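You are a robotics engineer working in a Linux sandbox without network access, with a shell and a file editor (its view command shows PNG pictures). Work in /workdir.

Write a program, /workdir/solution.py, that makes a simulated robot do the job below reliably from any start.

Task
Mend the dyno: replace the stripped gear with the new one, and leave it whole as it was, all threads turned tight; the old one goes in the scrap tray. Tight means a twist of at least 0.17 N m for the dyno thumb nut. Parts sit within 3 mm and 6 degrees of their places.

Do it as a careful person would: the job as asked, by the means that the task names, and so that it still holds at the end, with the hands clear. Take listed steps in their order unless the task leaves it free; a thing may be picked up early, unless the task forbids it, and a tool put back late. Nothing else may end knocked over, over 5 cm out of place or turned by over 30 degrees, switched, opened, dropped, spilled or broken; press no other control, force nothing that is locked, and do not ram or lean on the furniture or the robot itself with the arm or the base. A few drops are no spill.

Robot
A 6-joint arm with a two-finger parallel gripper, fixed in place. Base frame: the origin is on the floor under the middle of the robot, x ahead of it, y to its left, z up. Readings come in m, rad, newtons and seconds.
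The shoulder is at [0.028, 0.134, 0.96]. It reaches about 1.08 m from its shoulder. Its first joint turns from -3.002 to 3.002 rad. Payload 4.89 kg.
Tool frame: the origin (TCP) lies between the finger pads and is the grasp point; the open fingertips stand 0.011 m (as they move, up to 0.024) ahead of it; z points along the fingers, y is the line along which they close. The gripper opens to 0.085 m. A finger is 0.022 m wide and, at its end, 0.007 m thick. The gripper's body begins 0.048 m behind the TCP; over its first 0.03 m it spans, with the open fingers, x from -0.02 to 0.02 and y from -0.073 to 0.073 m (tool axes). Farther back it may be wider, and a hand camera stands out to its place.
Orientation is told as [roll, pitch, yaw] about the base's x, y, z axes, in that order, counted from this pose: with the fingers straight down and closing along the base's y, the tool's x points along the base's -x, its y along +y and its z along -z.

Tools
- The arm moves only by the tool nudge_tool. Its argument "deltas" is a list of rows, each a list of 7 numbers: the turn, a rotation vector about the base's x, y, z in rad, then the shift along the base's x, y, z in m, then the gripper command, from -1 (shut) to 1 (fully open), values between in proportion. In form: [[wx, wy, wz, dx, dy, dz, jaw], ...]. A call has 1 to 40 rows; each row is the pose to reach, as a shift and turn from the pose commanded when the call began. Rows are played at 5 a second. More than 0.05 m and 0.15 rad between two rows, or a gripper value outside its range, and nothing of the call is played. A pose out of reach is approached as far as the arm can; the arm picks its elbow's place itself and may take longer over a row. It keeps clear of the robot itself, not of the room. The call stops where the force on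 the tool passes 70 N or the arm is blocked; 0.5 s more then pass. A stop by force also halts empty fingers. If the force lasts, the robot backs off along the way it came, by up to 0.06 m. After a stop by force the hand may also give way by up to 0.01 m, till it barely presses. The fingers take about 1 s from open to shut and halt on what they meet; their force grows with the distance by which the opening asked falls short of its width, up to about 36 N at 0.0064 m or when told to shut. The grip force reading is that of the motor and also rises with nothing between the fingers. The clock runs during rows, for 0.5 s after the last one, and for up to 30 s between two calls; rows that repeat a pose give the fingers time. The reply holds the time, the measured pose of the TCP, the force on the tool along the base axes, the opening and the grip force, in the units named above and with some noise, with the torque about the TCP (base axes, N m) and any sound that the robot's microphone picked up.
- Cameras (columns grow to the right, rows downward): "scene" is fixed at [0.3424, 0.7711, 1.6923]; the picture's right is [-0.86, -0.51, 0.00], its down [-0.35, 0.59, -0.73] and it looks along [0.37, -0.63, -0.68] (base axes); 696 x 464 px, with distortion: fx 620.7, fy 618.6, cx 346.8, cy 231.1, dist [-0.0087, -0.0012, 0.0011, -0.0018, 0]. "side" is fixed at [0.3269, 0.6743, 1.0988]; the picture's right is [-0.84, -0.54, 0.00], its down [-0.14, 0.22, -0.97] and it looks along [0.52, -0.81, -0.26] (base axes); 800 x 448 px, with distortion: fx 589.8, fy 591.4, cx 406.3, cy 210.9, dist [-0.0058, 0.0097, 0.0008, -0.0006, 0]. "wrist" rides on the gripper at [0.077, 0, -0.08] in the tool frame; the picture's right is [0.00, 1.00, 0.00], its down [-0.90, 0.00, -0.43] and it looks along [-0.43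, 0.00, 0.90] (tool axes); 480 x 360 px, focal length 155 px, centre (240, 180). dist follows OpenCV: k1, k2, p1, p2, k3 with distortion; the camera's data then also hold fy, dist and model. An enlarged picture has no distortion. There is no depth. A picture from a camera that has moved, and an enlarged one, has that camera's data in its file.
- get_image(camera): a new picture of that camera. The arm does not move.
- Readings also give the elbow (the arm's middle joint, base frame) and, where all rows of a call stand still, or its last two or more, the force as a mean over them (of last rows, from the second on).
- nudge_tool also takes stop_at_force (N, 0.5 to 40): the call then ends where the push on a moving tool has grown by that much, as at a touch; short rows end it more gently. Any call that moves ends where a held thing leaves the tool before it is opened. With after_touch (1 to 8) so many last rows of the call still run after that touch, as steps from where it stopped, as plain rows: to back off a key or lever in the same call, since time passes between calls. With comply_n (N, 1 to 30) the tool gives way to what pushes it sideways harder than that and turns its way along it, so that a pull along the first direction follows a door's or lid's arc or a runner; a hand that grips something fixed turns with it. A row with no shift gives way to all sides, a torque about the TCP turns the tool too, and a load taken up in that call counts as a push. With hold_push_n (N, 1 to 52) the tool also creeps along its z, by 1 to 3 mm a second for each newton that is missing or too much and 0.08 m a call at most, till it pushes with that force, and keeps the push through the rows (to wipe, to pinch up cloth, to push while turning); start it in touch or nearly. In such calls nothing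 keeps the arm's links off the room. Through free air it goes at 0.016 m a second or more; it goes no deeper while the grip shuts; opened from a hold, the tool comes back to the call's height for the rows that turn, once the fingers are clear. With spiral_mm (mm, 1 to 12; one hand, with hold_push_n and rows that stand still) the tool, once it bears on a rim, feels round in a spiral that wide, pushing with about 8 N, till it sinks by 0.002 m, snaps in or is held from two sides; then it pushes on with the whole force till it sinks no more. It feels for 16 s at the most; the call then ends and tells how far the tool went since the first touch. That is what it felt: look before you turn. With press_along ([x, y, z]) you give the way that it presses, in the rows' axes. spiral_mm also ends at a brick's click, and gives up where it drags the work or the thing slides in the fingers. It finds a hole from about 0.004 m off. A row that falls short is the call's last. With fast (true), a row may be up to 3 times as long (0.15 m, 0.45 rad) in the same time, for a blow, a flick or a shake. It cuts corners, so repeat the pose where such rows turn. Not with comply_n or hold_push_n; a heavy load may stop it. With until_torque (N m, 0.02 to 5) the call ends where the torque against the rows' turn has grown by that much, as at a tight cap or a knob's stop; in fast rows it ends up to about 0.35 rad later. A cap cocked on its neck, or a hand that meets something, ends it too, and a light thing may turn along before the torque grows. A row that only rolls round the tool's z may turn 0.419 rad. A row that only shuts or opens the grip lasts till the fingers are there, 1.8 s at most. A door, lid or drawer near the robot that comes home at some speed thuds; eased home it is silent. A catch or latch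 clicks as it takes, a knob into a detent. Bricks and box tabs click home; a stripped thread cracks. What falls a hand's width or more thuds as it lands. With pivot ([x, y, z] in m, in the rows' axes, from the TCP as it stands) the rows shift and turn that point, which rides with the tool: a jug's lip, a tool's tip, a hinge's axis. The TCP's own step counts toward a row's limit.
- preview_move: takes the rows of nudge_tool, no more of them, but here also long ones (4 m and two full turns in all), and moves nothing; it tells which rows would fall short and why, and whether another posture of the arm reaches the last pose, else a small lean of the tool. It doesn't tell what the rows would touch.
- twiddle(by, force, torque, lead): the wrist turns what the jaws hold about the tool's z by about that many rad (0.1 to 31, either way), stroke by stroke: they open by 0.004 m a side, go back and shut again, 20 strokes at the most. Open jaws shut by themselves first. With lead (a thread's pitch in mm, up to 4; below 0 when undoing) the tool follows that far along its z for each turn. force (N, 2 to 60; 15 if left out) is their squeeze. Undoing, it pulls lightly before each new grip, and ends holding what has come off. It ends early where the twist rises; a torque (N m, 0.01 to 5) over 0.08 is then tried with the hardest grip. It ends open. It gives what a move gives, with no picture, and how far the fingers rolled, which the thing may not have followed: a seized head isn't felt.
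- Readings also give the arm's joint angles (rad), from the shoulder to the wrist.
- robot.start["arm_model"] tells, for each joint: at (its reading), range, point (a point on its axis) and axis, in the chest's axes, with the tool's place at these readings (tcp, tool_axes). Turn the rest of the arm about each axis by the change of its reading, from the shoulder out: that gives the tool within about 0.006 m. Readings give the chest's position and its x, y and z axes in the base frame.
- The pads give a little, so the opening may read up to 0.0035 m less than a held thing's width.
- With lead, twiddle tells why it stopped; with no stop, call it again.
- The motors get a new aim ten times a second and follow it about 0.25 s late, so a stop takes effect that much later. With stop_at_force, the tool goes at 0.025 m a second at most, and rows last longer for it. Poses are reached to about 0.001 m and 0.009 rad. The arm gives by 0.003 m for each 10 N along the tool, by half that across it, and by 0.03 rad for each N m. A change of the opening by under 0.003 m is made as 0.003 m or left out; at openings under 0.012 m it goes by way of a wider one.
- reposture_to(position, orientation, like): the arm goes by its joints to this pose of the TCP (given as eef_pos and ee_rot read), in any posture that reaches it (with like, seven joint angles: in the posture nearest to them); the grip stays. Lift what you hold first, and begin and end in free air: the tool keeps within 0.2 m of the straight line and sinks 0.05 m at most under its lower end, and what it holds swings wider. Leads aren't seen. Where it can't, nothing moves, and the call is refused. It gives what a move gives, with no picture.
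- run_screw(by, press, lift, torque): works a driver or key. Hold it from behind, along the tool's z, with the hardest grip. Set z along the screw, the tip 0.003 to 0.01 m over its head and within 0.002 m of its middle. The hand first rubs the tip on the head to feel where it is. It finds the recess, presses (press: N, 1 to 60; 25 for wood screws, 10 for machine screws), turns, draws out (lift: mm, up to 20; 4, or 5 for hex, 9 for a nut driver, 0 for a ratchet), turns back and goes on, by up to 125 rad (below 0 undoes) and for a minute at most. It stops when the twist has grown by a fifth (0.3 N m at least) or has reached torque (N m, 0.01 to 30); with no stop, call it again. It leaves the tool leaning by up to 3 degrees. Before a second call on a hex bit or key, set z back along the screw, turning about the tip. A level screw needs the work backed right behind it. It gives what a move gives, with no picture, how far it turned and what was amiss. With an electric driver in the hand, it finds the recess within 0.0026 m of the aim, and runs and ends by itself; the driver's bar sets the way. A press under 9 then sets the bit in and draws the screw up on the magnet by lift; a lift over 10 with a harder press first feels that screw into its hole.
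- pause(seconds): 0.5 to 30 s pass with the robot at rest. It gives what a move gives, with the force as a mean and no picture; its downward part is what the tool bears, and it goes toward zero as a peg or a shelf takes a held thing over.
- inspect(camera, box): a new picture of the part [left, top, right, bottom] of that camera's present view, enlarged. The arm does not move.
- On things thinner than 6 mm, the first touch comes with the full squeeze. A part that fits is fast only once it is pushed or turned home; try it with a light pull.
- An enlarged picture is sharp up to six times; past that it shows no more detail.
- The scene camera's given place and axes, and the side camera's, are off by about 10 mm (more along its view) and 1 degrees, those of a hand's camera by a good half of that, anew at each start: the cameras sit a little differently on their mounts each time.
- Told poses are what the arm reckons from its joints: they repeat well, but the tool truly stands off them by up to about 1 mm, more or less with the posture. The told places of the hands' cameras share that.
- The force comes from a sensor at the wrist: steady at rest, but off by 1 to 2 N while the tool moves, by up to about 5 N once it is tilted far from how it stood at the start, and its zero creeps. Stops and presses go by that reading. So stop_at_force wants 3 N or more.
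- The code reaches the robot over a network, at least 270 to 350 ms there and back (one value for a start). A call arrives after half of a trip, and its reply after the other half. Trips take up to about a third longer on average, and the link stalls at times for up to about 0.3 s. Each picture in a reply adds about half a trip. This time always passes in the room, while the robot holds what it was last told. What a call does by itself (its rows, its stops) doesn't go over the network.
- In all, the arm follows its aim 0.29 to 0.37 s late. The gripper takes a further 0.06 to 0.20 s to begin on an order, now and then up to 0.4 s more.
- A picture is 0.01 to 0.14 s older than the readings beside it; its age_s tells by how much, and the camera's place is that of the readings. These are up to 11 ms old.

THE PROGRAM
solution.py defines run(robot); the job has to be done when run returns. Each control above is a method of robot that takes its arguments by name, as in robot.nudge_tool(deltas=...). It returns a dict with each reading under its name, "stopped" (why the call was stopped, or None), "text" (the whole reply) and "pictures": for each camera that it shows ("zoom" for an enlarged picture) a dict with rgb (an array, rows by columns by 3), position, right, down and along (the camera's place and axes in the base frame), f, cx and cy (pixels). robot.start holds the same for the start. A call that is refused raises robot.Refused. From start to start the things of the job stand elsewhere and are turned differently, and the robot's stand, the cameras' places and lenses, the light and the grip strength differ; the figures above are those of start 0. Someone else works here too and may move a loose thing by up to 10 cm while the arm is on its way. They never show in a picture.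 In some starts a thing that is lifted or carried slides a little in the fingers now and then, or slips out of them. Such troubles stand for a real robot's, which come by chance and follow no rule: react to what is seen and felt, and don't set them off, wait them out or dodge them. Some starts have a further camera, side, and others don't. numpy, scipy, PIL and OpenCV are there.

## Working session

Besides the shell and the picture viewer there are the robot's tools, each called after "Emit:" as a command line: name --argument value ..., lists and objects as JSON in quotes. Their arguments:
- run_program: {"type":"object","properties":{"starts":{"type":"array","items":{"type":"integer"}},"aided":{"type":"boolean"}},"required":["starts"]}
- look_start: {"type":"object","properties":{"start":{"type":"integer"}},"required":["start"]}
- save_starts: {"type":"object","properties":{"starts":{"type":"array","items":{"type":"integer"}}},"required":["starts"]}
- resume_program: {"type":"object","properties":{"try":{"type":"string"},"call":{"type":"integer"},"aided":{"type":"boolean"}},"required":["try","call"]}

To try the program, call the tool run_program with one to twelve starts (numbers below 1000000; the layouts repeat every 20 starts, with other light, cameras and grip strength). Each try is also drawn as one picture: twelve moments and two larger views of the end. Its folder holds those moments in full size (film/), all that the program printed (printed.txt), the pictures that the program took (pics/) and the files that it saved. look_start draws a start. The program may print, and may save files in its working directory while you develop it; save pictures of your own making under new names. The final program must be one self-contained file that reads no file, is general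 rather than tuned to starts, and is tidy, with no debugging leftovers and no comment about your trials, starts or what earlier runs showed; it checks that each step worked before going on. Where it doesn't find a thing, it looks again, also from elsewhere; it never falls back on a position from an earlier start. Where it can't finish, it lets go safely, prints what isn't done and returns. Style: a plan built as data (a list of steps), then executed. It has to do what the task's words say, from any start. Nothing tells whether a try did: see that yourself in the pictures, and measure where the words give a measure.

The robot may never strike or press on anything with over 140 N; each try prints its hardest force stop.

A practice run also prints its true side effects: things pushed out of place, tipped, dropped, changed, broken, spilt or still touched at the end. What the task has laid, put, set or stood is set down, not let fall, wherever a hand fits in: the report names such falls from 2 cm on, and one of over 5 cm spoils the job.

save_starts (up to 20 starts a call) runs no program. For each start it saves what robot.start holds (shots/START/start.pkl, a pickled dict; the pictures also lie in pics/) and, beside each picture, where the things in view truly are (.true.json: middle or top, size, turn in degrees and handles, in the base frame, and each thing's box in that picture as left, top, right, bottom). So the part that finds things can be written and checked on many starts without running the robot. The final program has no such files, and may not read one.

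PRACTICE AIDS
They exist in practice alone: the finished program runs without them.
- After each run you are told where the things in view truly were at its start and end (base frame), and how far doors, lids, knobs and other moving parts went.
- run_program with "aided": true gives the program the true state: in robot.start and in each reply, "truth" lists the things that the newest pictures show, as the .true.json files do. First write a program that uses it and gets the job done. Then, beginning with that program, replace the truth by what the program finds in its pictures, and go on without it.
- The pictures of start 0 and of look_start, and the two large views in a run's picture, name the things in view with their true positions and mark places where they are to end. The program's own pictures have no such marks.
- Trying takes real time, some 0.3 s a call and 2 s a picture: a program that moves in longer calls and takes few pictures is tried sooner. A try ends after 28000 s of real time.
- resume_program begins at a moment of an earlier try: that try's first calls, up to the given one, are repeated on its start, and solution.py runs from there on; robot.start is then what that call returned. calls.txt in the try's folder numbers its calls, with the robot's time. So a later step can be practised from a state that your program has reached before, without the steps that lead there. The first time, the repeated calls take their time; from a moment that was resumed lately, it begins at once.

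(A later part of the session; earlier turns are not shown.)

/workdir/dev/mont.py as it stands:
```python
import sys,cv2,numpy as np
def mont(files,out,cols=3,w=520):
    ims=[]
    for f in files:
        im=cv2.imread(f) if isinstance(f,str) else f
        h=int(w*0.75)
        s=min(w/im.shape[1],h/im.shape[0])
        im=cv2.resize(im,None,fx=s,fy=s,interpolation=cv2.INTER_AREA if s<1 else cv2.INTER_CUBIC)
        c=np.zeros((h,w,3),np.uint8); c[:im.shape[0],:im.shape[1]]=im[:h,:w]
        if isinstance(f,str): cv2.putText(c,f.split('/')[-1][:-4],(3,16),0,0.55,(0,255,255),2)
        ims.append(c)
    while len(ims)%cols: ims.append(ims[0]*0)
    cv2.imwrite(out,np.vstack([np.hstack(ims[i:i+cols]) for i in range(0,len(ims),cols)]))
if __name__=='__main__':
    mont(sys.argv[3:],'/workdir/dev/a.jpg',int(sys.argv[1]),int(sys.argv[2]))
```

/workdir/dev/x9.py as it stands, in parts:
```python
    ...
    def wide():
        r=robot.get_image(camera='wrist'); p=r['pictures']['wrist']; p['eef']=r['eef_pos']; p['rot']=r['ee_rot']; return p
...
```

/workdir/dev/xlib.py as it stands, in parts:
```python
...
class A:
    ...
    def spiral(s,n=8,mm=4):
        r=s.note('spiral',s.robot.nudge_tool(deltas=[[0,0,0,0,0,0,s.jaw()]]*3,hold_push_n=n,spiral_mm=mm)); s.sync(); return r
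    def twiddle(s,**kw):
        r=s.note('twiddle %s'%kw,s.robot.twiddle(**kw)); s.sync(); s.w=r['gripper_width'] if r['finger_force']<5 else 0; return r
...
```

Emit:
run_program --starts '[0,1,2,3,4,5,6,7,8,9]' --aided true

```text
start 0: the program crashed; ended at 5 s after 3 calls; force stops 0; side effects: none; picture: runs/012_start0/film.png
truly, at the start (base frame, m): new gear middle [0.727, 0.253, 0.749], turned 157.0 degrees; brass flywheel middle [0.815, 0.075, 0.792], turned -90.0 degrees; bearing bridge middle [0.815, 0.095, 0.807], turned -90.0 degrees; dyno thumb nut middle [0.815, 0.16, 0.818], turned -90.0 degrees; dyno thumb nut middle [0.815, 0.03, 0.818], turned -90.0 degrees; stripped gear middle [0.815, 0.109, 0.792], turned -90.0 degrees; scrap tray inside top [0.828, -0.211, 0.744], turned -75.0 degrees
truly, at the end (base frame, m): new gear middle [0.727, 0.253, 0.749], turned 157.0 degrees; brass flywheel middle [0.815, 0.075, 0.792], turned -90.0 degrees; bearing bridge middle [0.815, 0.095, 0.807], turned -90.0 degrees; dyno thumb nut middle [0.815, 0.16, 0.818], turned -90.0 degrees; dyno thumb nut middle [0.815, 0.03, 0.818], turned -90.0 degrees; stripped gear middle [0.815, 0.109, 0.792], turned -90.0 degrees; scrap tray inside top [0.828, -0.211, 0.744], turned -75.0 degrees; dyno leaflet middle [0.992, 0.038, 0.883], turned -88.0 degrees; scrap tray middle [0.828, -0.211, 0.754], turned -75.0 degrees
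Traceback (most recent call last):
  File "solution.py", line 74, in run
    a.go([D[0]-0.08,D[1]+dy,1.0],0,show=False); data['wide'].append(wide())
                                                                    ~~~~^^
  File "solution.py", line 71, in wide
    r=robot.get_image(camera='wrist'); p=r['pictures']['wrist']; p['eef']=r['eef_pos']; p['rot']=r['ee_rot']; return p
                                                                          ~^^^^^^^^^^^
KeyError: 'eef_pos'

start 1: the program crashed; ended at 5 s after 3 calls; force stops 0; side effects: none; picture: runs/012_start1/film.png
truly, at the start (base frame, m): new gear middle [0.588, 0.292, 0.749], turned -166.0 degrees; brass flywheel middle [0.715, 0.075, 0.792], turned -90.0 degrees; bearing bridge middle [0.715, 0.095, 0.807], turned -90.0 degrees; dyno thumb nut middle [0.715, 0.16, 0.818], turned -90.0 degrees; dyno thumb nut middle [0.715, 0.03, 0.818], turned -90.0 degrees; stripped gear middle [0.715, 0.109, 0.792], turned -90.0 degrees; scrap tray inside top [0.666, -0.158, 0.744], turned -86.0 degrees
truly, at the end (base frame, m): new gear middle [0.588, 0.292, 0.749], turned -166.0 degrees; brass flywheel middle [0.715, 0.075, 0.792], turned -90.0 degrees; bearing bridge middle [0.715, 0.095, 0.807], turned -90.0 degrees; dyno thumb nut middle [0.715, 0.16, 0.818], turned -90.0 degrees; dyno thumb nut middle [0.715, 0.03, 0.818], turned -90.0 degrees; stripped gear middle [0.715, 0.109, 0.792], turned -90.0 degrees; scrap tray inside top [0.666, -0.158, 0.744], turned -86.0 degrees; dyno leaflet middle [0.886, 0.107, 0.883], turned -91.0 degrees; scrap tray middle [0.666, -0.158, 0.754], turned -86.0 degrees
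Traceback (most recent call last):
  File "solution.py", line 74, in run
    a.go([D[0]-0.08,D[1]+dy,1.0],0,show=False); data['wide'].append(wide())
                                                                    ~~~~^^
  File "solution.py", line 71, in wide
    r=robot.get_image(camera='wrist'); p=r['pictures']['wrist']; p['eef']=r['eef_pos']; p['rot']=r['ee_rot']; return p
                                                                          ~^^^^^^^^^^^
KeyError: 'eef_pos'

start 2: the program crashed; ended at 5 s after 3 calls; force stops 0; side effects: none; picture: runs/012_start2/film.png
truly, at the start (base frame, m): new gear middle [0.805, 0.364, 0.749], turned 130.0 degrees; brass flywheel middle [0.815, 0.175, 0.792], turned -90.0 degrees; bearing bridge middle [0.815, 0.195, 0.807], turned -90.0 degrees; dyno thumb nut middle [0.815, 0.26, 0.818], turned -90.0 degrees; dyno thumb nut middle [0.815, 0.13, 0.818], turned -90.0 degrees; stripped gear middle [0.815, 0.209, 0.792], turned -90.0 degrees; scrap tray inside top [0.762, -0.013, 0.744], turned -127.0 degrees
truly, at the end (base frame, m): new gear middle [0.805, 0.364, 0.749], turned 130.0 degrees; brass flywheel middle [0.815, 0.175, 0.792], turned -90.0 degrees; bearing bridge middle [0.815, 0.195, 0.807], turned -90.0 degrees; dyno thumb nut middle [0.815, 0.26, 0.818], turned -90.0 degrees; dyno thumb nut middle [0.815, 0.13, 0.818], turned -90.0 degrees; stripped gear middle [0.815, 0.209, 0.792], turned -90.0 degrees; scrap tray inside top [0.762, -0.013, 0.744], turned -127.0 degrees; dyno leaflet middle [0.959, 0.214, 0.883], turned -95.0 degrees; scrap tray middle [0.762, -0.013, 0.754], turned -127.0 degrees
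Traceback (most recent call last):
  File "solution.py", line 74, in run
    a.go([D[0]-0.08,D[1]+dy,1.0],0,show=False); data['wide'].append(wide())
                                                                    ~~~~^^
  File "solution.py", line 71, in wide
    r=robot.get_image(camera='wrist'); p=r['pictures']['wrist']; p['eef']=r['eef_pos']; p['rot']=r['ee_rot']; return p
                                                                          ~^^^^^^^^^^^
KeyError: 'eef_pos'

start 3: the program crashed; ended at 6 s after 3 calls; force stops 0; side effects: none; picture: runs/012_start3/film.png
truly, at the start (base frame, m): new gear middle [0.7, 0.233, 0.749], turned -179.0 degrees; brass flywheel middle [0.815, 0.125, 0.792], turned -90.0 degrees; bearing bridge middle [0.815, 0.145, 0.807], turned -90.0 degrees; dyno thumb nut middle [0.815, 0.21, 0.818], turned -90.0 degrees; dyno thumb nut middle [0.815, 0.08, 0.818], turned -90.0 degrees; stripped gear middle [0.815, 0.159, 0.792], turned -90.0 degrees; scrap tray inside top [0.777, -0.056, 0.744], turned -130.0 degrees
truly, at the end (base frame, m): new gear middle [0.7, 0.233, 0.749], turned -179.0 degrees; brass flywheel middle [0.815, 0.125, 0.792], turned -90.0 degrees; bearing bridge middle [0.815, 0.145, 0.807], turned -90.0 degrees; dyno thumb nut middle [0.815, 0.21, 0.818], turned -90.0 degrees; dyno thumb nut middle [0.815, 0.08, 0.818], turned -90.0 degrees; stripped gear middle [0.815, 0.159, 0.792], turned -90.0 degrees; scrap tray inside top [0.777, -0.056, 0.744], turned -130.0 degrees; dyno leaflet middle [1.008, 0.088, 0.883], turned -89.0 degrees; scrap tray middle [0.777, -0.056, 0.754], turned -130.0 degrees
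Traceback (most recent call last):
  File "solution.py", line 74, in run
    a.go([D[0]-0.08,D[1]+dy,1.0],0,show=False); data['wide'].append(wide())
                                                                    ~~~~^^
  File "solution.py", line 71, in wide
    r=robot.get_image(camera='wrist'); p=r['pictures']['wrist']; p['eef']=r['eef_pos']; p['rot']=r['ee_rot']; return p
                                                                          ~^^^^^^^^^^^
KeyError: 'eef_pos'

start 4: the program crashed; ended at 4 s after 3 calls; force stops 0; side effects: none; picture: runs/012_start4/film.png
truly, at the start (base frame, m): new gear middle [0.554, 0.294, 0.749], turned 145.0 degrees; brass flywheel middle [0.715, 0.075, 0.792], turned -90.0 degrees; bearing bridge middle [0.715, 0.095, 0.807], turned -90.0 degrees; dyno thumb nut middle [0.715, 0.16, 0.818], turned -90.0 degrees; dyno thumb nut middle [0.715, 0.03, 0.818], turned -90.0 degrees; stripped gear middle [0.715, 0.109, 0.792], turned -90.0 degrees; scrap tray inside top [0.696, -0.226, 0.744], turned -94.0 degrees; dyno leaflet middle [0.88, 0.097, 0.883], turned -96.0 degrees
truly, at the end (base frame, m): new gear middle [0.554, 0.294, 0.749], turned 145.0 degrees; brass flywheel middle [0.715, 0.075, 0.792], turned -90.0 degrees; bearing bridge middle [0.715, 0.095, 0.807], turned -90.0 degrees; dyno thumb nut middle [0.715, 0.16, 0.818], turned -90.0 degrees; dyno thumb nut middle [0.715, 0.03, 0.818], turned -90.0 degrees; stripped gear middle [0.715, 0.109, 0.792], turned -90.0 degrees; scrap tray inside top [0.696, -0.226, 0.744], turned -94.0 degrees; dyno leaflet middle [0.88, 0.097, 0.883], turned -96.0 degrees; scrap tray middle [0.696, -0.226, 0.754], turned -94.0 degrees
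Traceback (most recent call last):
  File "solution.py", line 74, in run
    a.go([D[0]-0.08,D[1]+dy,1.0],0,show=False); data['wide'].append(wide())
                                                                    ~~~~^^
  File "solution.py", line 71, in wide
    r=robot.get_image(camera='wrist'); p=r['pictures']['wrist']; p['eef']=r['eef_pos']; p['rot']=r['ee_rot']; return p
                                                                          ~^^^^^^^^^^^
KeyError: 'eef_pos'

start 5: the program crashed; ended at 5 s after 3 calls; force stops 0; side effects: none; picture: runs/012_start5/film.png
truly, at the start (base frame, m): new gear middle [0.732, 0.17, 0.749], turned 151.0 degrees; brass flywheel middle [0.765, -0.025, 0.792], turned -90.0 degrees; bearing bridge middle [0.765, -0.005, 0.807], turned -90.0 degrees; dyno thumb nut middle [0.765, 0.06, 0.818], turned -90.0 degrees; dyno thumb nut middle [0.765, -0.07, 0.818], turned -90.0 degrees; stripped gear middle [0.765, 0.009, 0.792], turned -90.0 degrees; scrap tray inside top [0.697, -0.209, 0.744], turned -94.0 degrees
truly, at the end (base frame, m): new gear middle [0.732, 0.17, 0.749], turned 151.0 degrees; brass flywheel middle [0.765, -0.025, 0.792], turned -90.0 degrees; bearing bridge middle [0.765, -0.005, 0.807], turned -90.0 degrees; dyno thumb nut middle [0.765, 0.06, 0.818], turned -90.0 degrees; dyno thumb nut middle [0.765, -0.07, 0.818], turned -90.0 degrees; stripped gear middle [0.765, 0.009, 0.792], turned -90.0 degrees; scrap tray inside top [0.697, -0.209, 0.744], turned -94.0 degrees; dyno leaflet middle [0.938, -0.039, 0.883], turned -87.0 degrees; scrap tray middle [0.697, -0.209, 0.754], turned -94.0 degrees
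Traceback (most recent call last):
  File "solution.py", line 74, in run
    a.go([D[0]-0.08,D[1]+dy,1.0],0,show=False); data['wide'].append(wide())
                                                                    ~~~~^^
  File "solution.py", line 71, in wide
    r=robot.get_image(camera='wrist'); p=r['pictures']['wrist']; p['eef']=r['eef_pos']; p['rot']=r['ee_rot']; return p
                                                                          ~^^^^^^^^^^^
KeyError: 'eef_pos'

start 6: the program crashed; ended at 4 s after 3 calls; force stops 0; side effects: none; picture: runs/012_start6/film.png
truly, at the start (base frame, m): new gear middle [0.756, 0.211, 0.749], turned -87.0 degrees; brass flywheel middle [0.765, 0.025, 0.792], turned -90.0 degrees; bearing bridge middle [0.765, 0.045, 0.807], turned -90.0 degrees; dyno thumb nut middle [0.765, 0.11, 0.818], turned -90.0 degrees; dyno thumb nut middle [0.765, -0.02, 0.818], turned -90.0 degrees; stripped gear middle [0.765, 0.059, 0.792], turned -90.0 degrees; scrap tray inside top [0.687, -0.23, 0.744], turned -108.0 degrees; dyno leaflet middle [0.922, 0.049, 0.883], turned -92.0 degrees; scrap tray middle [0.687, -0.23, 0.754], turned -108.0 degrees
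truly, at the end (base frame, m): new gear middle [0.756, 0.211, 0.749], turned -87.0 degrees; brass flywheel middle [0.765, 0.025, 0.792], turned -90.0 degrees; bearing bridge middle [0.765, 0.045, 0.807], turned -90.0 degrees; dyno thumb nut middle [0.765, 0.11, 0.818], turned -90.0 degrees; dyno thumb nut middle [0.765, -0.02, 0.818], turned -90.0 degrees; stripped gear middle [0.765, 0.059, 0.792], turned -90.0 degrees; scrap tray inside top [0.687, -0.23, 0.744], turned -108.0 degrees; dyno leaflet middle [0.922, 0.049, 0.883], turned -92.0 degrees; scrap tray middle [0.687, -0.23, 0.754], turned -108.0 degrees
Traceback (most recent call last):
  File "solution.py", line 74, in run
    a.go([D[0]-0.08,D[1]+dy,1.0],0,show=False); data['wide'].append(wide())
                                                                    ~~~~^^
  File "solution.py", line 71, in wide
    r=robot.get_image(camera='wrist'); p=r['pictures']['wrist']; p['eef']=r['eef_pos']; p['rot']=r['ee_rot']; return p
                                                                          ~^^^^^^^^^^^
KeyError: 'eef_pos'

start 7: the program crashed; ended at 6 s after 3 calls; force stops 0; side effects: none; picture: runs/012_start7/film.png
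truly, at the start (base frame, m): new gear middle [0.814, -0.033, 0.749], turned 155.0 degrees; brass flywheel middle [0.815, 0.075, 0.792], turned -90.0 degrees; bearing bridge middle [0.815, 0.095, 0.807], turned -90.0 degrees; dyno thumb nut middle [0.815, 0.16, 0.818], turned -90.0 degrees; dyno thumb nut middle [0.815, 0.03, 0.818], turned -90.0 degrees; stripped gear middle [0.815, 0.109, 0.792], turned -90.0 degrees; scrap tray inside top [0.785, -0.16, 0.744], turned -65.0 degrees
truly, at the end (base frame, m): new gear middle [0.814, -0.033, 0.749], turned 155.0 degrees; brass flywheel middle [0.815, 0.075, 0.792], turned -90.0 degrees; bearing bridge middle [0.815, 0.095, 0.807], turned -90.0 degrees; dyno thumb nut middle [0.815, 0.16, 0.818], turned -90.0 degrees; dyno thumb nut middle [0.815, 0.03, 0.818], turned -90.0 degrees; stripped gear middle [0.815, 0.109, 0.792], turned -90.0 degrees; scrap tray inside top [0.785, -0.16, 0.744], turned -65.0 degrees; dyno leaflet middle [0.966, 0.137, 0.883], turned -86.0 degrees; scrap tray middle [0.785, -0.16, 0.754], turned -65.0 degrees
Traceback (most recent call last):
  File "solution.py", line 74, in run
    a.go([D[0]-0.08,D[1]+dy,1.0],0,show=False); data['wide'].append(wide())
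                                                                    ~~~~^^
  File "solution.py", line 71, in wide
    r=robot.get_image(camera='wrist'); p=r['pictures']['wrist']; p['eef']=r['eef_pos']; p['rot']=r['ee_rot']; return p
                                                                          ~^^^^^^^^^^^
KeyError: 'eef_pos'

start 8: the program crashed; ended at 4 s after 3 calls; force stops 0; side effects: none; picture: runs/012_start8/film.png
truly, at the start (base frame, m): new gear middle [0.793, 0.306, 0.749], turned 62.0 degrees; brass flywheel middle [0.765, 0.125, 0.792], turned -90.0 degrees; bearing bridge middle [0.765, 0.145, 0.807], turned -90.0 degrees; dyno thumb nut middle [0.765, 0.21, 0.818], turned -90.0 degrees; dyno thumb nut middle [0.765, 0.08, 0.818], turned -90.0 degrees; stripped gear middle [0.765, 0.159, 0.792], turned -90.0 degrees; scrap tray inside top [0.728, -0.194, 0.744], turned -79.0 degrees; dyno leaflet middle [0.939, 0.131, 0.883], turned -93.0 degrees
truly, at the end (base frame, m): new gear middle [0.793, 0.306, 0.749], turned 62.0 degrees; brass flywheel middle [0.765, 0.125, 0.792], turned -90.0 degrees; bearing bridge middle [0.765, 0.145, 0.807], turned -90.0 degrees; dyno thumb nut middle [0.765, 0.21, 0.818], turned -90.0 degrees; dyno thumb nut middle [0.765, 0.08, 0.818], turned -90.0 degrees; stripped gear middle [0.765, 0.159, 0.792], turned -90.0 degrees; scrap tray inside top [0.728, -0.194, 0.744], turned -79.0 degrees; dyno leaflet middle [0.939, 0.131, 0.883], turned -93.0 degrees; scrap tray middle [0.728, -0.194, 0.754], turned -79.0 degrees
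Traceback (most recent call last):
  File "solution.py", line 74, in run
    a.go([D[0]-0.08,D[1]+dy,1.0],0,show=False); data['wide'].append(wide())
                                                                    ~~~~^^
  File "solution.py", line 71, in wide
    r=robot.get_image(camera='wrist'); p=r['pictures']['wrist']; p['eef']=r['eef_pos']; p['rot']=r['ee_rot']; return p
                                                                          ~^^^^^^^^^^^
KeyError: 'eef_pos'

start 9: the program crashed; ended at 6 s after 3 calls; force stops 0; side effects: none; picture: runs/012_start9/film.png
truly, at the start (base frame, m): new gear middle [0.76, 0.308, 0.749], turned 71.0 degrees; brass flywheel middle [0.815, 0.075, 0.792], turned -90.0 degrees; bearing bridge middle [0.815, 0.095, 0.807], turned -90.0 degrees; dyno thumb nut middle [0.815, 0.16, 0.818], turned -90.0 degrees; dyno thumb nut middle [0.815, 0.03, 0.818], turned -90.0 degrees; stripped gear middle [0.815, 0.109, 0.792], turned -90.0 degrees; scrap tray inside top [0.929, -0.22, 0.744], turned -115.0 degrees
truly, at the end (base frame, m): new gear middle [0.76, 0.308, 0.749], turned 71.0 degrees; brass flywheel middle [0.815, 0.075, 0.792], turned -90.0 degrees; bearing bridge middle [0.815, 0.095, 0.807], turned -90.0 degrees; dyno thumb nut middle [0.815, 0.16, 0.818], turned -90.0 degrees; dyno thumb nut middle [0.815, 0.03, 0.818], turned -90.0 degrees; stripped gear middle [0.815, 0.109, 0.792], turned -90.0 degrees; scrap tray inside top [0.929, -0.22, 0.744], turned -115.0 degrees; dyno leaflet middle [0.989, 0.104, 0.883], turned -88.0 degrees; scrap tray middle [0.929, -0.22, 0.754], turned -115.0 degrees
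Traceback (most recent call last):
  File "solution.py", line 74, in run
    a.go([D[0]-0.08,D[1]+dy,1.0],0,show=False); data['wide'].append(wide())
                                                                    ~~~~^^
  File "solution.py", line 71, in wide
    r=robot.get_image(camera='wrist'); p=r['pictures']['wrist']; p['eef']=r['eef_pos']; p['rot']=r['ee_rot']; return p
                                                                          ~^^^^^^^^^^^
KeyError: 'eef_pos'
```

```bash
cd /workdir; sed -i "s/p\['eef'\]=r\['eef_pos'\]; p\['rot'\]=r\['ee_rot'\]/p['eef']=a.r['eef_pos']; p['rot']=a.r['ee_rot']/" dev/x9.py; cat dev/xlib.py dev/x9.py > solution.py
```

```text
(no output)
```

Emit:
run_program --starts '[15]' --aided true

```text
start 15: the program ran to its end; ended at 61 s after 36 calls; force stops 0; side effects: none; picture: runs/013_start15/film.png
truly, at the start (base frame, m): new gear middle [0.627, 0.348, 0.749], turned 49.0 degrees; brass flywheel middle [0.765, 0.175, 0.792], turned -90.0 degrees; bearing bridge middle [0.765, 0.195, 0.807], turned -90.0 degrees; dyno thumb nut middle [0.765, 0.26, 0.818], turned -90.0 degrees; dyno thumb nut middle [0.765, 0.13, 0.818], turned -90.0 degrees; stripped gear middle [0.765, 0.209, 0.792], turned -90.0 degrees; scrap tray inside top [0.711, -0.123, 0.744], turned -62.0 degrees; dyno leaflet middle [0.907, 0.253, 0.883], turned -86.0 degrees
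truly, at the end (base frame, m): new gear middle [0.627, 0.348, 0.749], turned 49.0 degrees; brass flywheel middle [0.765, 0.175, 0.792], turned -90.0 degrees; bearing bridge middle [0.765, 0.195, 0.807], turned -90.0 degrees; dyno thumb nut middle [0.765, 0.26, 0.818], turned -90.0 degrees; dyno thumb nut middle [0.765, 0.13, 0.818], turned -90.0 degrees; stripped gear middle [0.765, 0.209, 0.792], turned -90.0 degrees; scrap tray inside top [0.711, -0.123, 0.744], turned -62.0 degrees; dyno leaflet middle [0.907, 0.253, 0.883], turned -86.0 degrees; scrap tray middle [0.711, -0.123, 0.754], turned -62.0 degrees
go [0.665 0.135 0.75 ] | t:59.4 p:[0.6648,0.1351,0.7642] rot:[-0.002,-0.002,0.002] F:[0.4,-0.2,0.6] T:[0.02,0.04,0.01] w:0.0 ff:35.5 stopped in row 20:TOUCH
```

Emit:
run_program --starts '[0,2,7,9,19]' --aided true

```text
start 0: the program ran to its end; ended at 64 s after 36 calls; force stops 0; side effects: none; picture: runs/014_start0/film.png
truly, at the start (base frame, m): new gear middle [0.727, 0.253, 0.749], turned 157.0 degrees; brass flywheel middle [0.815, 0.075, 0.792], turned -90.0 degrees; bearing bridge middle [0.815, 0.095, 0.807], turned -90.0 degrees; dyno thumb nut middle [0.815, 0.16, 0.818], turned -90.0 degrees; dyno thumb nut middle [0.815, 0.03, 0.818], turned -90.0 degrees; stripped gear middle [0.815, 0.109, 0.792], turned -90.0 degrees; scrap tray inside top [0.828, -0.211, 0.744], turned -75.0 degrees
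truly, at the end (base frame, m): new gear middle [0.727, 0.253, 0.749], turned 157.0 degrees; brass flywheel middle [0.815, 0.075, 0.792], turned -90.0 degrees; bearing bridge middle [0.815, 0.095, 0.807], turned -90.0 degrees; dyno thumb nut middle [0.815, 0.16, 0.818], turned -90.0 degrees; dyno thumb nut middle [0.815, 0.03, 0.818], turned -90.0 degrees; stripped gear middle [0.815, 0.109, 0.792], turned -90.0 degrees; scrap tray inside top [0.828, -0.211, 0.744], turned -75.0 degrees; dyno leaflet middle [0.992, 0.038, 0.883], turned -88.0 degrees; scrap tray middle [0.828, -0.211, 0.754], turned -75.0 degrees
go [0.715 0.035 0.75 ] | t:62.2 p:[0.715,0.0353,0.7637] rot:[0.0,-0.002,-0.002] F:[0.0,0.1,0.6] T:[-0.03,-0.02,0.02] w:0.0 ff:28.4 stopped in row 19:TOUCH

start 2: the program ran to its end; ended at 58 s after 36 calls; force stops 0; side effects: none; picture: runs/014_start2/film.png
truly, at the start (base frame, m): new gear middle [0.805, 0.364, 0.749], turned 130.0 degrees; brass flywheel middle [0.815, 0.175, 0.792], turned -90.0 degrees; bearing bridge middle [0.815, 0.195, 0.807], turned -90.0 degrees; dyno thumb nut middle [0.815, 0.26, 0.818], turned -90.0 degrees; dyno thumb nut middle [0.815, 0.13, 0.818], turned -90.0 degrees; stripped gear middle [0.815, 0.209, 0.792], turned -90.0 degrees; scrap tray inside top [0.762, -0.013, 0.744], turned -127.0 degrees
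truly, at the end (base frame, m): new gear middle [0.805, 0.364, 0.749], turned 130.0 degrees; brass flywheel middle [0.815, 0.175, 0.792], turned -90.0 degrees; bearing bridge middle [0.815, 0.195, 0.807], turned -90.0 degrees; dyno thumb nut middle [0.815, 0.26, 0.818], turned -90.0 degrees; dyno thumb nut middle [0.815, 0.13, 0.818], turned -90.0 degrees; stripped gear middle [0.815, 0.209, 0.792], turned -90.0 degrees; scrap tray inside top [0.762, -0.013, 0.744], turned -127.0 degrees; scrap tray middle [0.762, -0.013, 0.754], turned -127.0 degrees; dyno leaflet middle [0.959, 0.214, 0.883], turned -95.0 degrees
go [0.715 0.135 0.75 ] | t:56.4 p:[0.7152,0.135,0.764] rot:[-0.002,-0.002,0.0] F:[0.0,1.0,0.9] T:[-0.13,0.0,0.01] w:0.0 ff:30.3 stopped in row 19:TOUCH

start 7: the program ran to its end; ended at 58 s after 36 calls; force stops 0; side effects: none; picture: runs/014_start7/film.png
truly, at the start (base frame, m): new gear middle [0.814, -0.033, 0.749], turned 155.0 degrees; brass flywheel middle [0.815, 0.075, 0.792], turned -90.0 degrees; bearing bridge middle [0.815, 0.095, 0.807], turned -90.0 degrees; dyno thumb nut middle [0.815, 0.16, 0.818], turned -90.0 degrees; dyno thumb nut middle [0.815, 0.03, 0.818], turned -90.0 degrees; stripped gear middle [0.815, 0.109, 0.792], turned -90.0 degrees; scrap tray inside top [0.785, -0.16, 0.744], turned -65.0 degrees
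truly, at the end (base frame, m): new gear middle [0.814, -0.033, 0.749], turned 155.0 degrees; brass flywheel middle [0.815, 0.075, 0.792], turned -90.0 degrees; bearing bridge middle [0.815, 0.095, 0.807], turned -90.0 degrees; dyno thumb nut middle [0.815, 0.16, 0.818], turned -90.0 degrees; dyno thumb nut middle [0.815, 0.03, 0.818], turned -90.0 degrees; stripped gear middle [0.815, 0.109, 0.792], turned -90.0 degrees; scrap tray inside top [0.785, -0.16, 0.744], turned -65.0 degrees; scrap tray middle [0.785, -0.16, 0.754], turned -65.0 degrees; dyno leaflet middle [0.966, 0.137, 0.883], turned -86.0 degrees
go [0.715 0.035 0.75 ] | t:57.0 p:[0.7151,0.0356,0.7632] rot:[0.002,0.004,-0.004] F:[-0.2,0.4,0.8] T:[-0.09,0.0,0.02] w:0.0 ff:35.3 stopped in row 21:TOUCH

start 9: the program ran to its end; ended at 64 s after 36 calls; force stops 0; side effects: none; picture: runs/014_start9/film.png
truly, at the start (base frame, m): new gear middle [0.76, 0.308, 0.749], turned 71.0 degrees; brass flywheel middle [0.815, 0.075, 0.792], turned -90.0 degrees; bearing bridge middle [0.815, 0.095, 0.807], turned -90.0 degrees; dyno thumb nut middle [0.815, 0.16, 0.818], turned -90.0 degrees; dyno thumb nut middle [0.815, 0.03, 0.818], turned -90.0 degrees; stripped gear middle [0.815, 0.109, 0.792], turned -90.0 degrees; scrap tray inside top [0.929, -0.22, 0.744], turned -115.0 degrees
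truly, at the end (base frame, m): new gear middle [0.76, 0.308, 0.749], turned 71.0 degrees; brass flywheel middle [0.815, 0.075, 0.792], turned -90.0 degrees; bearing bridge middle [0.815, 0.095, 0.807], turned -90.0 degrees; dyno thumb nut middle [0.815, 0.16, 0.818], turned -90.0 degrees; dyno thumb nut middle [0.815, 0.03, 0.818], turned -90.0 degrees; stripped gear middle [0.815, 0.109, 0.792], turned -90.0 degrees; scrap tray inside top [0.929, -0.22, 0.744], turned -115.0 degrees; dyno leaflet middle [0.989, 0.104, 0.883], turned -88.0 degrees; scrap tray middle [0.929, -0.22, 0.754], turned -115.0 degrees
go [0.715 0.035 0.75 ] | t:62.5 p:[0.7152,0.0351,0.7642] rot:[-0.003,0.0,0.003] F:[0.3,0.1,0.8] T:[0.0,0.03,0.01] w:0.0 ff:28.8 stopped in row 19:TOUCH

start 19: the program ran to its end; ended at 57 s after 36 calls; force stops 0; side effects: none; picture: runs/014_start19/film.png
truly, at the start (base frame, m): new gear middle [0.667, 0.3, 0.749], turned 10.0 degrees; brass flywheel middle [0.665, 0.125, 0.792], turned -90.0 degrees; bearing bridge middle [0.665, 0.145, 0.807], turned -90.0 degrees; dyno thumb nut middle [0.665, 0.21, 0.818], turned -90.0 degrees; dyno thumb nut middle [0.665, 0.08, 0.818], turned -90.0 degrees; stripped gear middle [0.665, 0.159, 0.792], turned -90.0 degrees; scrap tray inside top [0.613, -0.048, 0.744], turned -131.0 degrees; scrap tray middle [0.613, -0.048, 0.754], turned -131.0 degrees; dyno leaflet middle [0.822, 0.182, 0.883], turned -85.0 degrees
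truly, at the end (base frame, m): new gear middle [0.667, 0.3, 0.749], turned 10.0 degrees; brass flywheel middle [0.665, 0.125, 0.792], turned -90.0 degrees; bearing bridge middle [0.665, 0.145, 0.807], turned -90.0 degrees; dyno thumb nut middle [0.665, 0.21, 0.818], turned -90.0 degrees; dyno thumb nut middle [0.665, 0.08, 0.818], turned -90.0 degrees; stripped gear middle [0.665, 0.159, 0.792], turned -90.0 degrees; scrap tray inside top [0.613, -0.048, 0.744], turned -131.0 degrees; scrap tray middle [0.613, -0.048, 0.754], turned -131.0 degrees; dyno leaflet middle [0.822, 0.182, 0.883], turned -85.0 degrees
go [0.565 0.085 0.75 ] | t:55.3 p:[0.5649,0.0849,0.7641] rot:[-0.002,0.003,-0.002] F:[0.4,-0.2,0.2] T:[0.04,0.02,0.05] w:0.0 ff:31.7 stopped in row 20:TOUCH
```

```bash
cd /workdir; ls runs/013_start15; python3 -c "
import pickle,sys,glob
sys.path.insert(0,'dev')
from mont import mont
d=pickle.load(open('runs/013_start15/data.pkl','rb'))
mont([p['rgb'][:,:,::-1] for p in d['wide']+d['views']+[d['gear'],d['tray']]],'dev/a.jpg',4,480)
for f in sorted(glob.glob('runs/01[34]*/data.pkl')): print(f,pickle.load(open(f,'rb'))['touch'])
"
```

```text
calls.txt
data.pkl
film
film.png
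pics
printed.txt
solution.py
runs/013_start15/data.pkl [0.6648 0.1351 0.7642]
runs/014_start0/data.pkl [0.715  0.0353 0.7637]
runs/014_start19/data.pkl [0.5649 0.0849 0.7641]
runs/014_start2/data.pkl [0.7152 0.135  0.764 ]
runs/014_start7/data.pkl [0.7151 0.0356 0.7632]
runs/014_start9/data.pkl [0.7152 0.0351 0.7642]
```

View /workdir/dev/a.jpg

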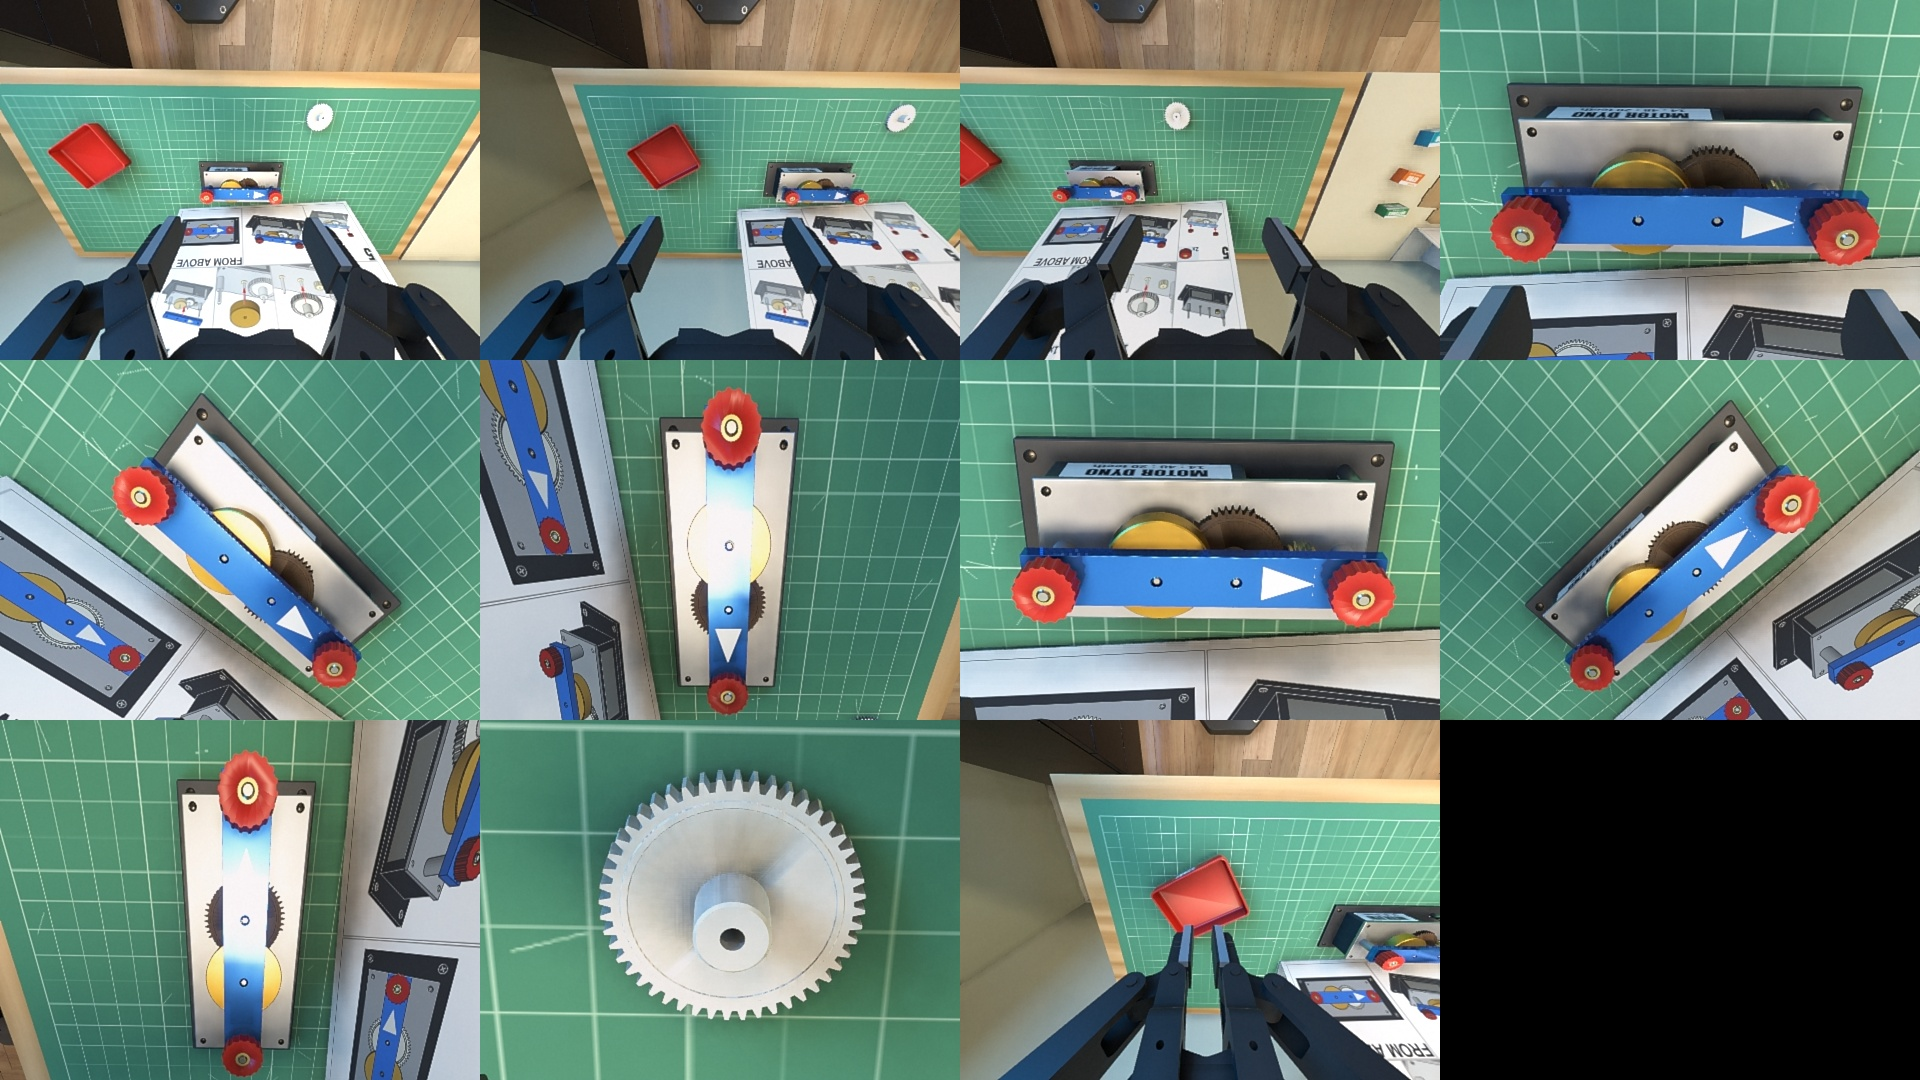

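```bash
cd /workdir
cat > dev/v1.py <<'EOF'
import numpy as np, cv2, pickle, glob, sys
from scipy.spatial.transform import Rotation as Rot
from scipy.optimize import least_squares
sys.path.insert(0,'dev')
from mont import mont
class View:
    def __init__(s,p):
        s.rgb=p['rgb'].astype(np.float32); s.R0=np.array([p['right'],p['down'],p['along']],float); s.p0=np.array(p['position'],float)
        u,_,vt=np.linalg.svd(s.R0); s.R0=u@vt
        s.f,s.c=p['f'],np.array([p['cx'],p['cy']]); s.set(np.zeros(8))
    def set(s,m):
        s.R=Rot.from_rotvec(m[3:6]).as_matrix()@s.R0; s.p=s.p0+s.R0.T@m[:3]; s.k=1+m[6]; s.o=m[7]-0.5
    def project(s,X):
        d=(X-s.p)@s.R.T
        return s.c+s.o+s.k*s.f*d[...,:2]/d[...,2:]
    def sample(s,X):
        uv=s.project(X).astype(np.float32)
        return cv2.remap(s.rgb,uv[...,0],uv[...,1],cv2.INTER_LINEAR)
def grid(c,half,res):
    a=np.arange(-half,half+res/2,res); x,y=np.meshgrid(a,a,indexing='ij')
    return np.stack([x,y,0*x],-1)+c
def red(im): return (im[...,0]-im[...,1])/(im[...,0]+im[...,1]+20)
def ring(v,c):
    res=0.00025; G=grid(c,0.032,res); im=v.sample(G); r=np.clip(red(im),0,0.35)
    k=np.linalg.norm(grid(np.zeros(3),0.011,res),axis=-1); A=((k>0.0053)&(k<0.0105)); B=k<0.004
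    sc=cv2.filter2D(r,-1,(A/A.sum()-B/B.sum()).astype(np.float32))
    c=G[np.unravel_index(sc.argmax(),sc.shape)]
    for it in range(2):
        th=np.linspace(0,2*np.pi,48,endpoint=False); n=np.stack([np.cos(th),np.sin(th),0*th],-1); rr=np.arange(0.003,0.0065,0.00005)
        pr=red(v.sample(c+n[:,None]*rr[None,:,None])); g=np.gradient(cv2.GaussianBlur(pr,(0,1),5,0),axis=1)
        e=rr[g.argmax(1)]
        s=least_squares(lambda q:(n[:,:2]@q[:2]+q[2]-e)*1e3,[0,0,0.0045],loss='cauchy',f_scale=0.1)
        c=c+[*s.x[:2],0]
    return v.project(c),sc.max(),s.x[2],np.median(abs(s.fun))
if __name__=='__main__':
  for f in sorted(glob.glob('runs/01[34]*/data.pkl')):
    d=pickle.load(open(f,'rb')); V=[View(p) for p in d['views']]
    D=d['T']['bearing bridge']; ztop=d['touch'][2]-0.0238+0.084
    def nuts(q): 
        e=np.array([np.cos(q[2]),np.sin(q[2]),0]); return np.array([[q[0],q[1],ztop]])+np.array([[0.065],[-0.065]])*e
    for free in (6,8):
      x=np.r_[D[0],D[1],np.pi/2,np.zeros(8)]
      for it in range(2):
        for v in V: v.set(x[3:])
        obs=[[ring(v,c) for c in nuts(x)] for v in V]
        def res(q):
            q=np.r_[q,np.zeros(11-len(q))]; out=[]
            for v,o in zip(V,obs):
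                v.set(q[3:]); N=nuts(q)
                for c,oo in zip(N,o): out+=list((v.project(c)-oo[0])/v.f*np.linalg.norm(c-v.p)*1e3)
            return np.r_[out,q[3:6]/0.005*0.1,q[6:9]/0.01*0.1,q[9]/0.02*.1,q[10]*0.1]
        s=least_squares(res,x[:3+free]); x=np.r_[s.x,np.zeros(8-free)]
      print(f[5:16],'dyno',np.round((x[:2]-D[:2])*1e3,2),round((x[2]-np.pi/2)*1e3,1),'t',np.round(x[3:6]*1e3,1),'r',np.round(x[6:9]*1e3,1),np.round(x[9:],4),'rms %.3f'%np.sqrt(np.mean(s.fun[:24]**2)),'score %.2f r %.2f'%(min(o[1] for oo in obs for o in oo),1e3*np.mean([o[2] for oo in obs for o in oo])))
    cov=np.linalg.inv(s.jac[:,:9].T@s.jac[:,:9])*0.1**2; print('   sd',np.round(np.sqrt(np.diag(cov))*1e3,2))
EOF
python3 dev/v1.py
```

```text
013_start15 dyno [-0.77 -0.72] 0.3 t [-2.9 -2.   6.2] r [-2.4 -3.6 11.5] [0. 0.] rms 0.112 score 0.30 r 4.72
013_start15 dyno [-0.81 -0.71] 3.0 t [-3.2 -2.5  6.9] r [-2.6 -3.2 13.4] [-0.0047 -1.0273] rms 0.066 score 0.30 r 4.72
   sd [0.03 0.04 1.21 0.16 0.2  0.06 1.   0.78 1.11]
014_start0/ dyno [-0.73  0.23] 0.8 t [-4.2 -2.2  2.4] r [-2.6  8.8  3.9] [0. 0.] rms 0.057 score 0.32 r 4.61
014_start0/ dyno [-0.74  0.23] 1.2 t [-4.3 -2.3  2.6] r [-2.7  8.9  4.2] [-0.0013 -0.1833] rms 0.053 score 0.32 r 4.61
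   sd [0.03 0.04 1.19 0.17 0.2  0.06 1.   0.78 1.1 ]
014_start19 dyno [0.96 0.38] 2.1 t [-3.   0.7 -1.2] r [-1.9  4.1  4.2] [0. 0.] rms 0.091 score 0.28 r 4.74
014_start19 dyno [0.93 0.39] 3.5 t [-3.2  0.4 -0.7] r [-1.9  4.3  5.1] [-0.0026 -0.496 ] rms 0.080 score 0.28 r 4.75
   sd [0.03 0.04 1.2  0.17 0.21 0.06 1.01 0.79 1.11]
014_start2/ dyno [-1.08  0.58] 1.1 t [-3.1 -2.8 -1.5] r [-9.7  4.7 -3. ] [0. 0.] rms 0.110 score 0.29 r 4.73
014_start2/ dyno [-1.08  0.58] 0.5 t [-3.1 -2.7 -1.3] r [-10.    4.6  -3.5] [-0.0016  0.1743] rms 0.108 score 0.29 r 4.72
   sd [0.03 0.04 1.2  0.17 0.21 0.06 1.01 0.79 1.11]
014_start7/ dyno [ 0.02 -0.58] -0.4 t [0.2 2.7 3.8] r [ 3.6  3.  -0.3] [0. 0.] rms 0.069 score 0.32 r 4.84
014_start7/ dyno [-0.01 -0.57] 0.6 t [0.1 2.6 4.3] r [3.4 3.1 0.4] [-0.0032 -0.3807] rms 0.054 score 0.32 r 4.84
   sd [0.03 0.03 1.2  0.17 0.2  0.06 1.   0.79 1.12]
014_start9/ dyno [-0.55 -1.38] -1.6 t [ 5.3 -2.   1.4] r [-2.  -2.3  1.3] [0. 0.] rms 0.095 score 0.31 r 4.79
014_start9/ dyno [-0.57 -1.37] -0.3 t [ 5.1 -2.3  1.9] r [-2.2 -2.3  2.2] [-0.0031 -0.5069] rms 0.082 score 0.31 r 4.79
   sd [0.03 0.04 1.2  0.17 0.21 0.06 1.01 0.79 1.11]
```

```bash
cd /workdir; cat > dev/v2.py <<'EOF'
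from v1 import *
import json
def load(f):
    p=json.load(open(f[:-4]+'.json')); p['rgb']=cv2.imread(f)[:,:,::-1]; return p
M0=np.array([-4.2,-2.2,2.4,-2.6,8.8,3.9,0,0])*1e-3
def prof(v,c,r0,r1,a0=0,a1=360):
    th=np.radians(np.linspace(a0,a1,120)); n=np.stack([np.cos(th),np.sin(th),0*th],-1); rr=np.arange(r0,r1,0.00005)
    pr=v.sample(np.array(c)+n[:,None]*rr[None,:,None]); g=np.linalg.norm(np.gradient(cv2.GaussianBlur(pr,(0,1),2,0),axis=1),axis=-1).mean(0)
    pk=[i for i in range(1,len(g)-1) if g[i]>g[i-1] and g[i]>=g[i+1] and g[i]>0.2*g.max()]
    return [(round(rr[i]*1e3,2),round(float(g[i]),1)) for i in pk]
if __name__=='__main__':
  ims=[]
  for f,c,h in (('runs/005_start0/pics/144_zoom.png',[0.8143,0.0752,0.802],0.03),('runs/005_start0/pics/150_zoom.png',[0.8145,0.0752,0.8414],0.03),
              ('runs/005_start0/pics/162_zoom.png',[0.8143,0.1092,0.789],0.03),('runs/007_start0/pics/190_zoom.png',[0.7263,0.2526,0.8565],0.03),
              ('runs/007_start0/pics/190_zoom.png',[0.7263,0.2526,0.8435],0.03),
              ('runs/010_start0/pics/408_zoom.png',[0.7195,0.16,0.857],0.03),
              ('runs/005_start0/pics/121_zoom.png',[0.8143,0.0952,0.811],0.09),('runs/005_start0/pics/177_zoom.png',[0.8143,0.0952,0.782],0.09)):
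    v=View(load(f)); v.set(M0)
    im=v.sample(grid(np.array(c),h,h/240)).astype(np.uint8)[:,:,::-1].copy()
    st=40 if h<0.05 else 80/3
    for k in np.arange(0,481,st): 
        k=int(round(k)); cv2.line(im,(k,0),(k,480),(0,255,255) if k==240 else (90,90,90),1); cv2.line(im,(0,k),(480,k),(0,255,255) if k==240 else (90,90,90),1)
    ims.append(im[:480,:480])
    if h<0.05: print(f,prof(v,c,0.001,0.028))
  cv2.imwrite('dev/a.jpg',np.vstack([np.hstack(ims[:4]),np.hstack(ims[4:])]))
EOF
python3 dev/v2.py
```

```text
runs/005_start0/pics/144_zoom.png [(np.float64(1.6), 5.0), (np.float64(2.1), 6.8), (np.float64(2.45), 7.6), (np.float64(3.0), 2.6), (np.float64(23.15), 10.8), (np.float64(23.6), 8.4), (np.float64(24.4), 4.3)]
runs/005_start0/pics/150_zoom.png [(np.float64(1.4), 14.8), (np.float64(1.8), 8.4), (np.float64(3.05), 9.0), (np.float64(22.9), 4.8), (np.float64(23.25), 4.2), (np.float64(24.15), 4.2), (np.float64(25.05), 4.3), (np.float64(27.7), 3.1)]
runs/005_start0/pics/162_zoom.png [(np.float64(7.2), 2.4), (np.float64(8.3), 2.0), (np.float64(8.75), 1.7), (np.float64(19.7), 3.3), (np.float64(21.0), 2.0), (np.float64(21.35), 1.6), (np.float64(23.0), 5.2), (np.float64(23.9), 4.7), (np.float64(24.8), 7.8), (np.float64(25.8), 2.2), (np.float64(26.3), 2.3), (np.float64(26.5), 2.3)]
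runs/007_start0/pics/190_zoom.png [(np.float64(2.25), 12.1), (np.float64(6.35), 14.3), (np.float64(7.25), 5.3), (np.float64(7.55), 6.1), (np.float64(8.1), 3.4), (np.float64(8.65), 3.9), (np.float64(10.0), 4.3), (np.float64(10.55), 3.6), (np.float64(15.55), 4.0), (np.float64(15.8), 4.4), (np.float64(21.0), 3.8), (np.float64(25.7), 3.5)]
runs/007_start0/pics/190_zoom.png [(np.float64(1.2), 1.2), (np.float64(1.85), 1.9), (np.float64(2.2), 1.7), (np.float64(2.75), 2.0), (np.float64(3.7), 1.8), (np.float64(4.05), 3.3), (np.float64(4.75), 1.9), (np.float64(5.4), 1.6), (np.float64(5.75), 1.5), (np.float64(6.0), 1.7), (np.float64(6.15), 1.6), (np.float64(6.5), 2.5), (np.float64(6.95), 4.6), (np.float64(7.7), 1.5), (np.float64(8.25), 2.0), (np.float64(8.65), 3.7), (np.float64(10.0), 3.6), (np.float64(10.9), 2.3), (np.float64(11.45), 1.7), (np.float64(12.1), 1.6), (np.float64(12.35), 1.3), (np.float64(12.7), 1.1), (np.float64(13.05), 1.1), (np.float64(13.5), 1.2), (np.float64(13.75), 1.1), (np.float64(14.45), 2.1), (np.float64(14.75), 1.6), (np.float64(15.45), 1.7), (np.float64(15.75), 1.9), (np.float64(16.1), 1.9), (np.float64(16.35), 1.6), (np.float64(16.55), 1.6), (np.float64(16.8), 1.7), (np.float64(17.3), 1.8), (np.float64(17.7), 1.8), (np.float64(17.95), 1.8), (np.float64(18.15), 1.8), (np.float64(18.4), 2.1), (np.float64(19.45), 5.3), (np.float64(19.9), 4.4), (np.float64(20.65), 5.2), (np.float64(21.0), 4.5), (np.float64(21.6), 1.8), (np.float64(22.75), 4.9), (np.float64(23.25), 2.6), (np.float64(23.45), 3.0), (np.float64(24.05), 2.8), (np.float64(24.85), 5.3), (np.float64(25.3), 2.9), (np.float64(25.55), 3.0), (np.float64(25.75), 2.8), (np.float64(25.9), 2.8), (np.float64(26.4), 2.7), (np.float64(26.95), 2.3), (np.float64(27.5), 2.2)]
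runs/010_start0/pics/408_zoom.png [(np.float64(1.8), 6.3), (np.float64(2.55), 2.9), (np.float64(3.15), 10.7), (np.float64(3.85), 6.0), (np.float64(4.2), 6.8), (np.float64(4.75), 2.9), (np.float64(5.35), 2.8), (np.float64(5.6), 4.1), (np.float64(10.8), 2.5), (np.float64(11.2), 3.2), (np.float64(11.6), 2.9), (np.float64(15.0), 2.9), (np.float64(15.35), 2.3), (np.float64(15.8), 2.2), (np.float64(16.25), 2.9), (np.float64(17.6), 2.3), (np.float64(20.55), 3.0), (np.float64(20.9), 2.7), (np.float64(21.5), 3.8), (np.float64(21.65), 3.6), (np.float64(22.2), 3.9), (np.float64(22.55), 3.4), (np.float64(22.9), 3.4), (np.float64(23.2), 2.6), (np.float64(23.45), 3.1), (np.float64(23.75), 3.1), (np.float64(24.1), 2.4), (np.float64(25.25), 2.6), (np.float64(25.5), 2.8), (np.float64(26.7), 2.2)]
```

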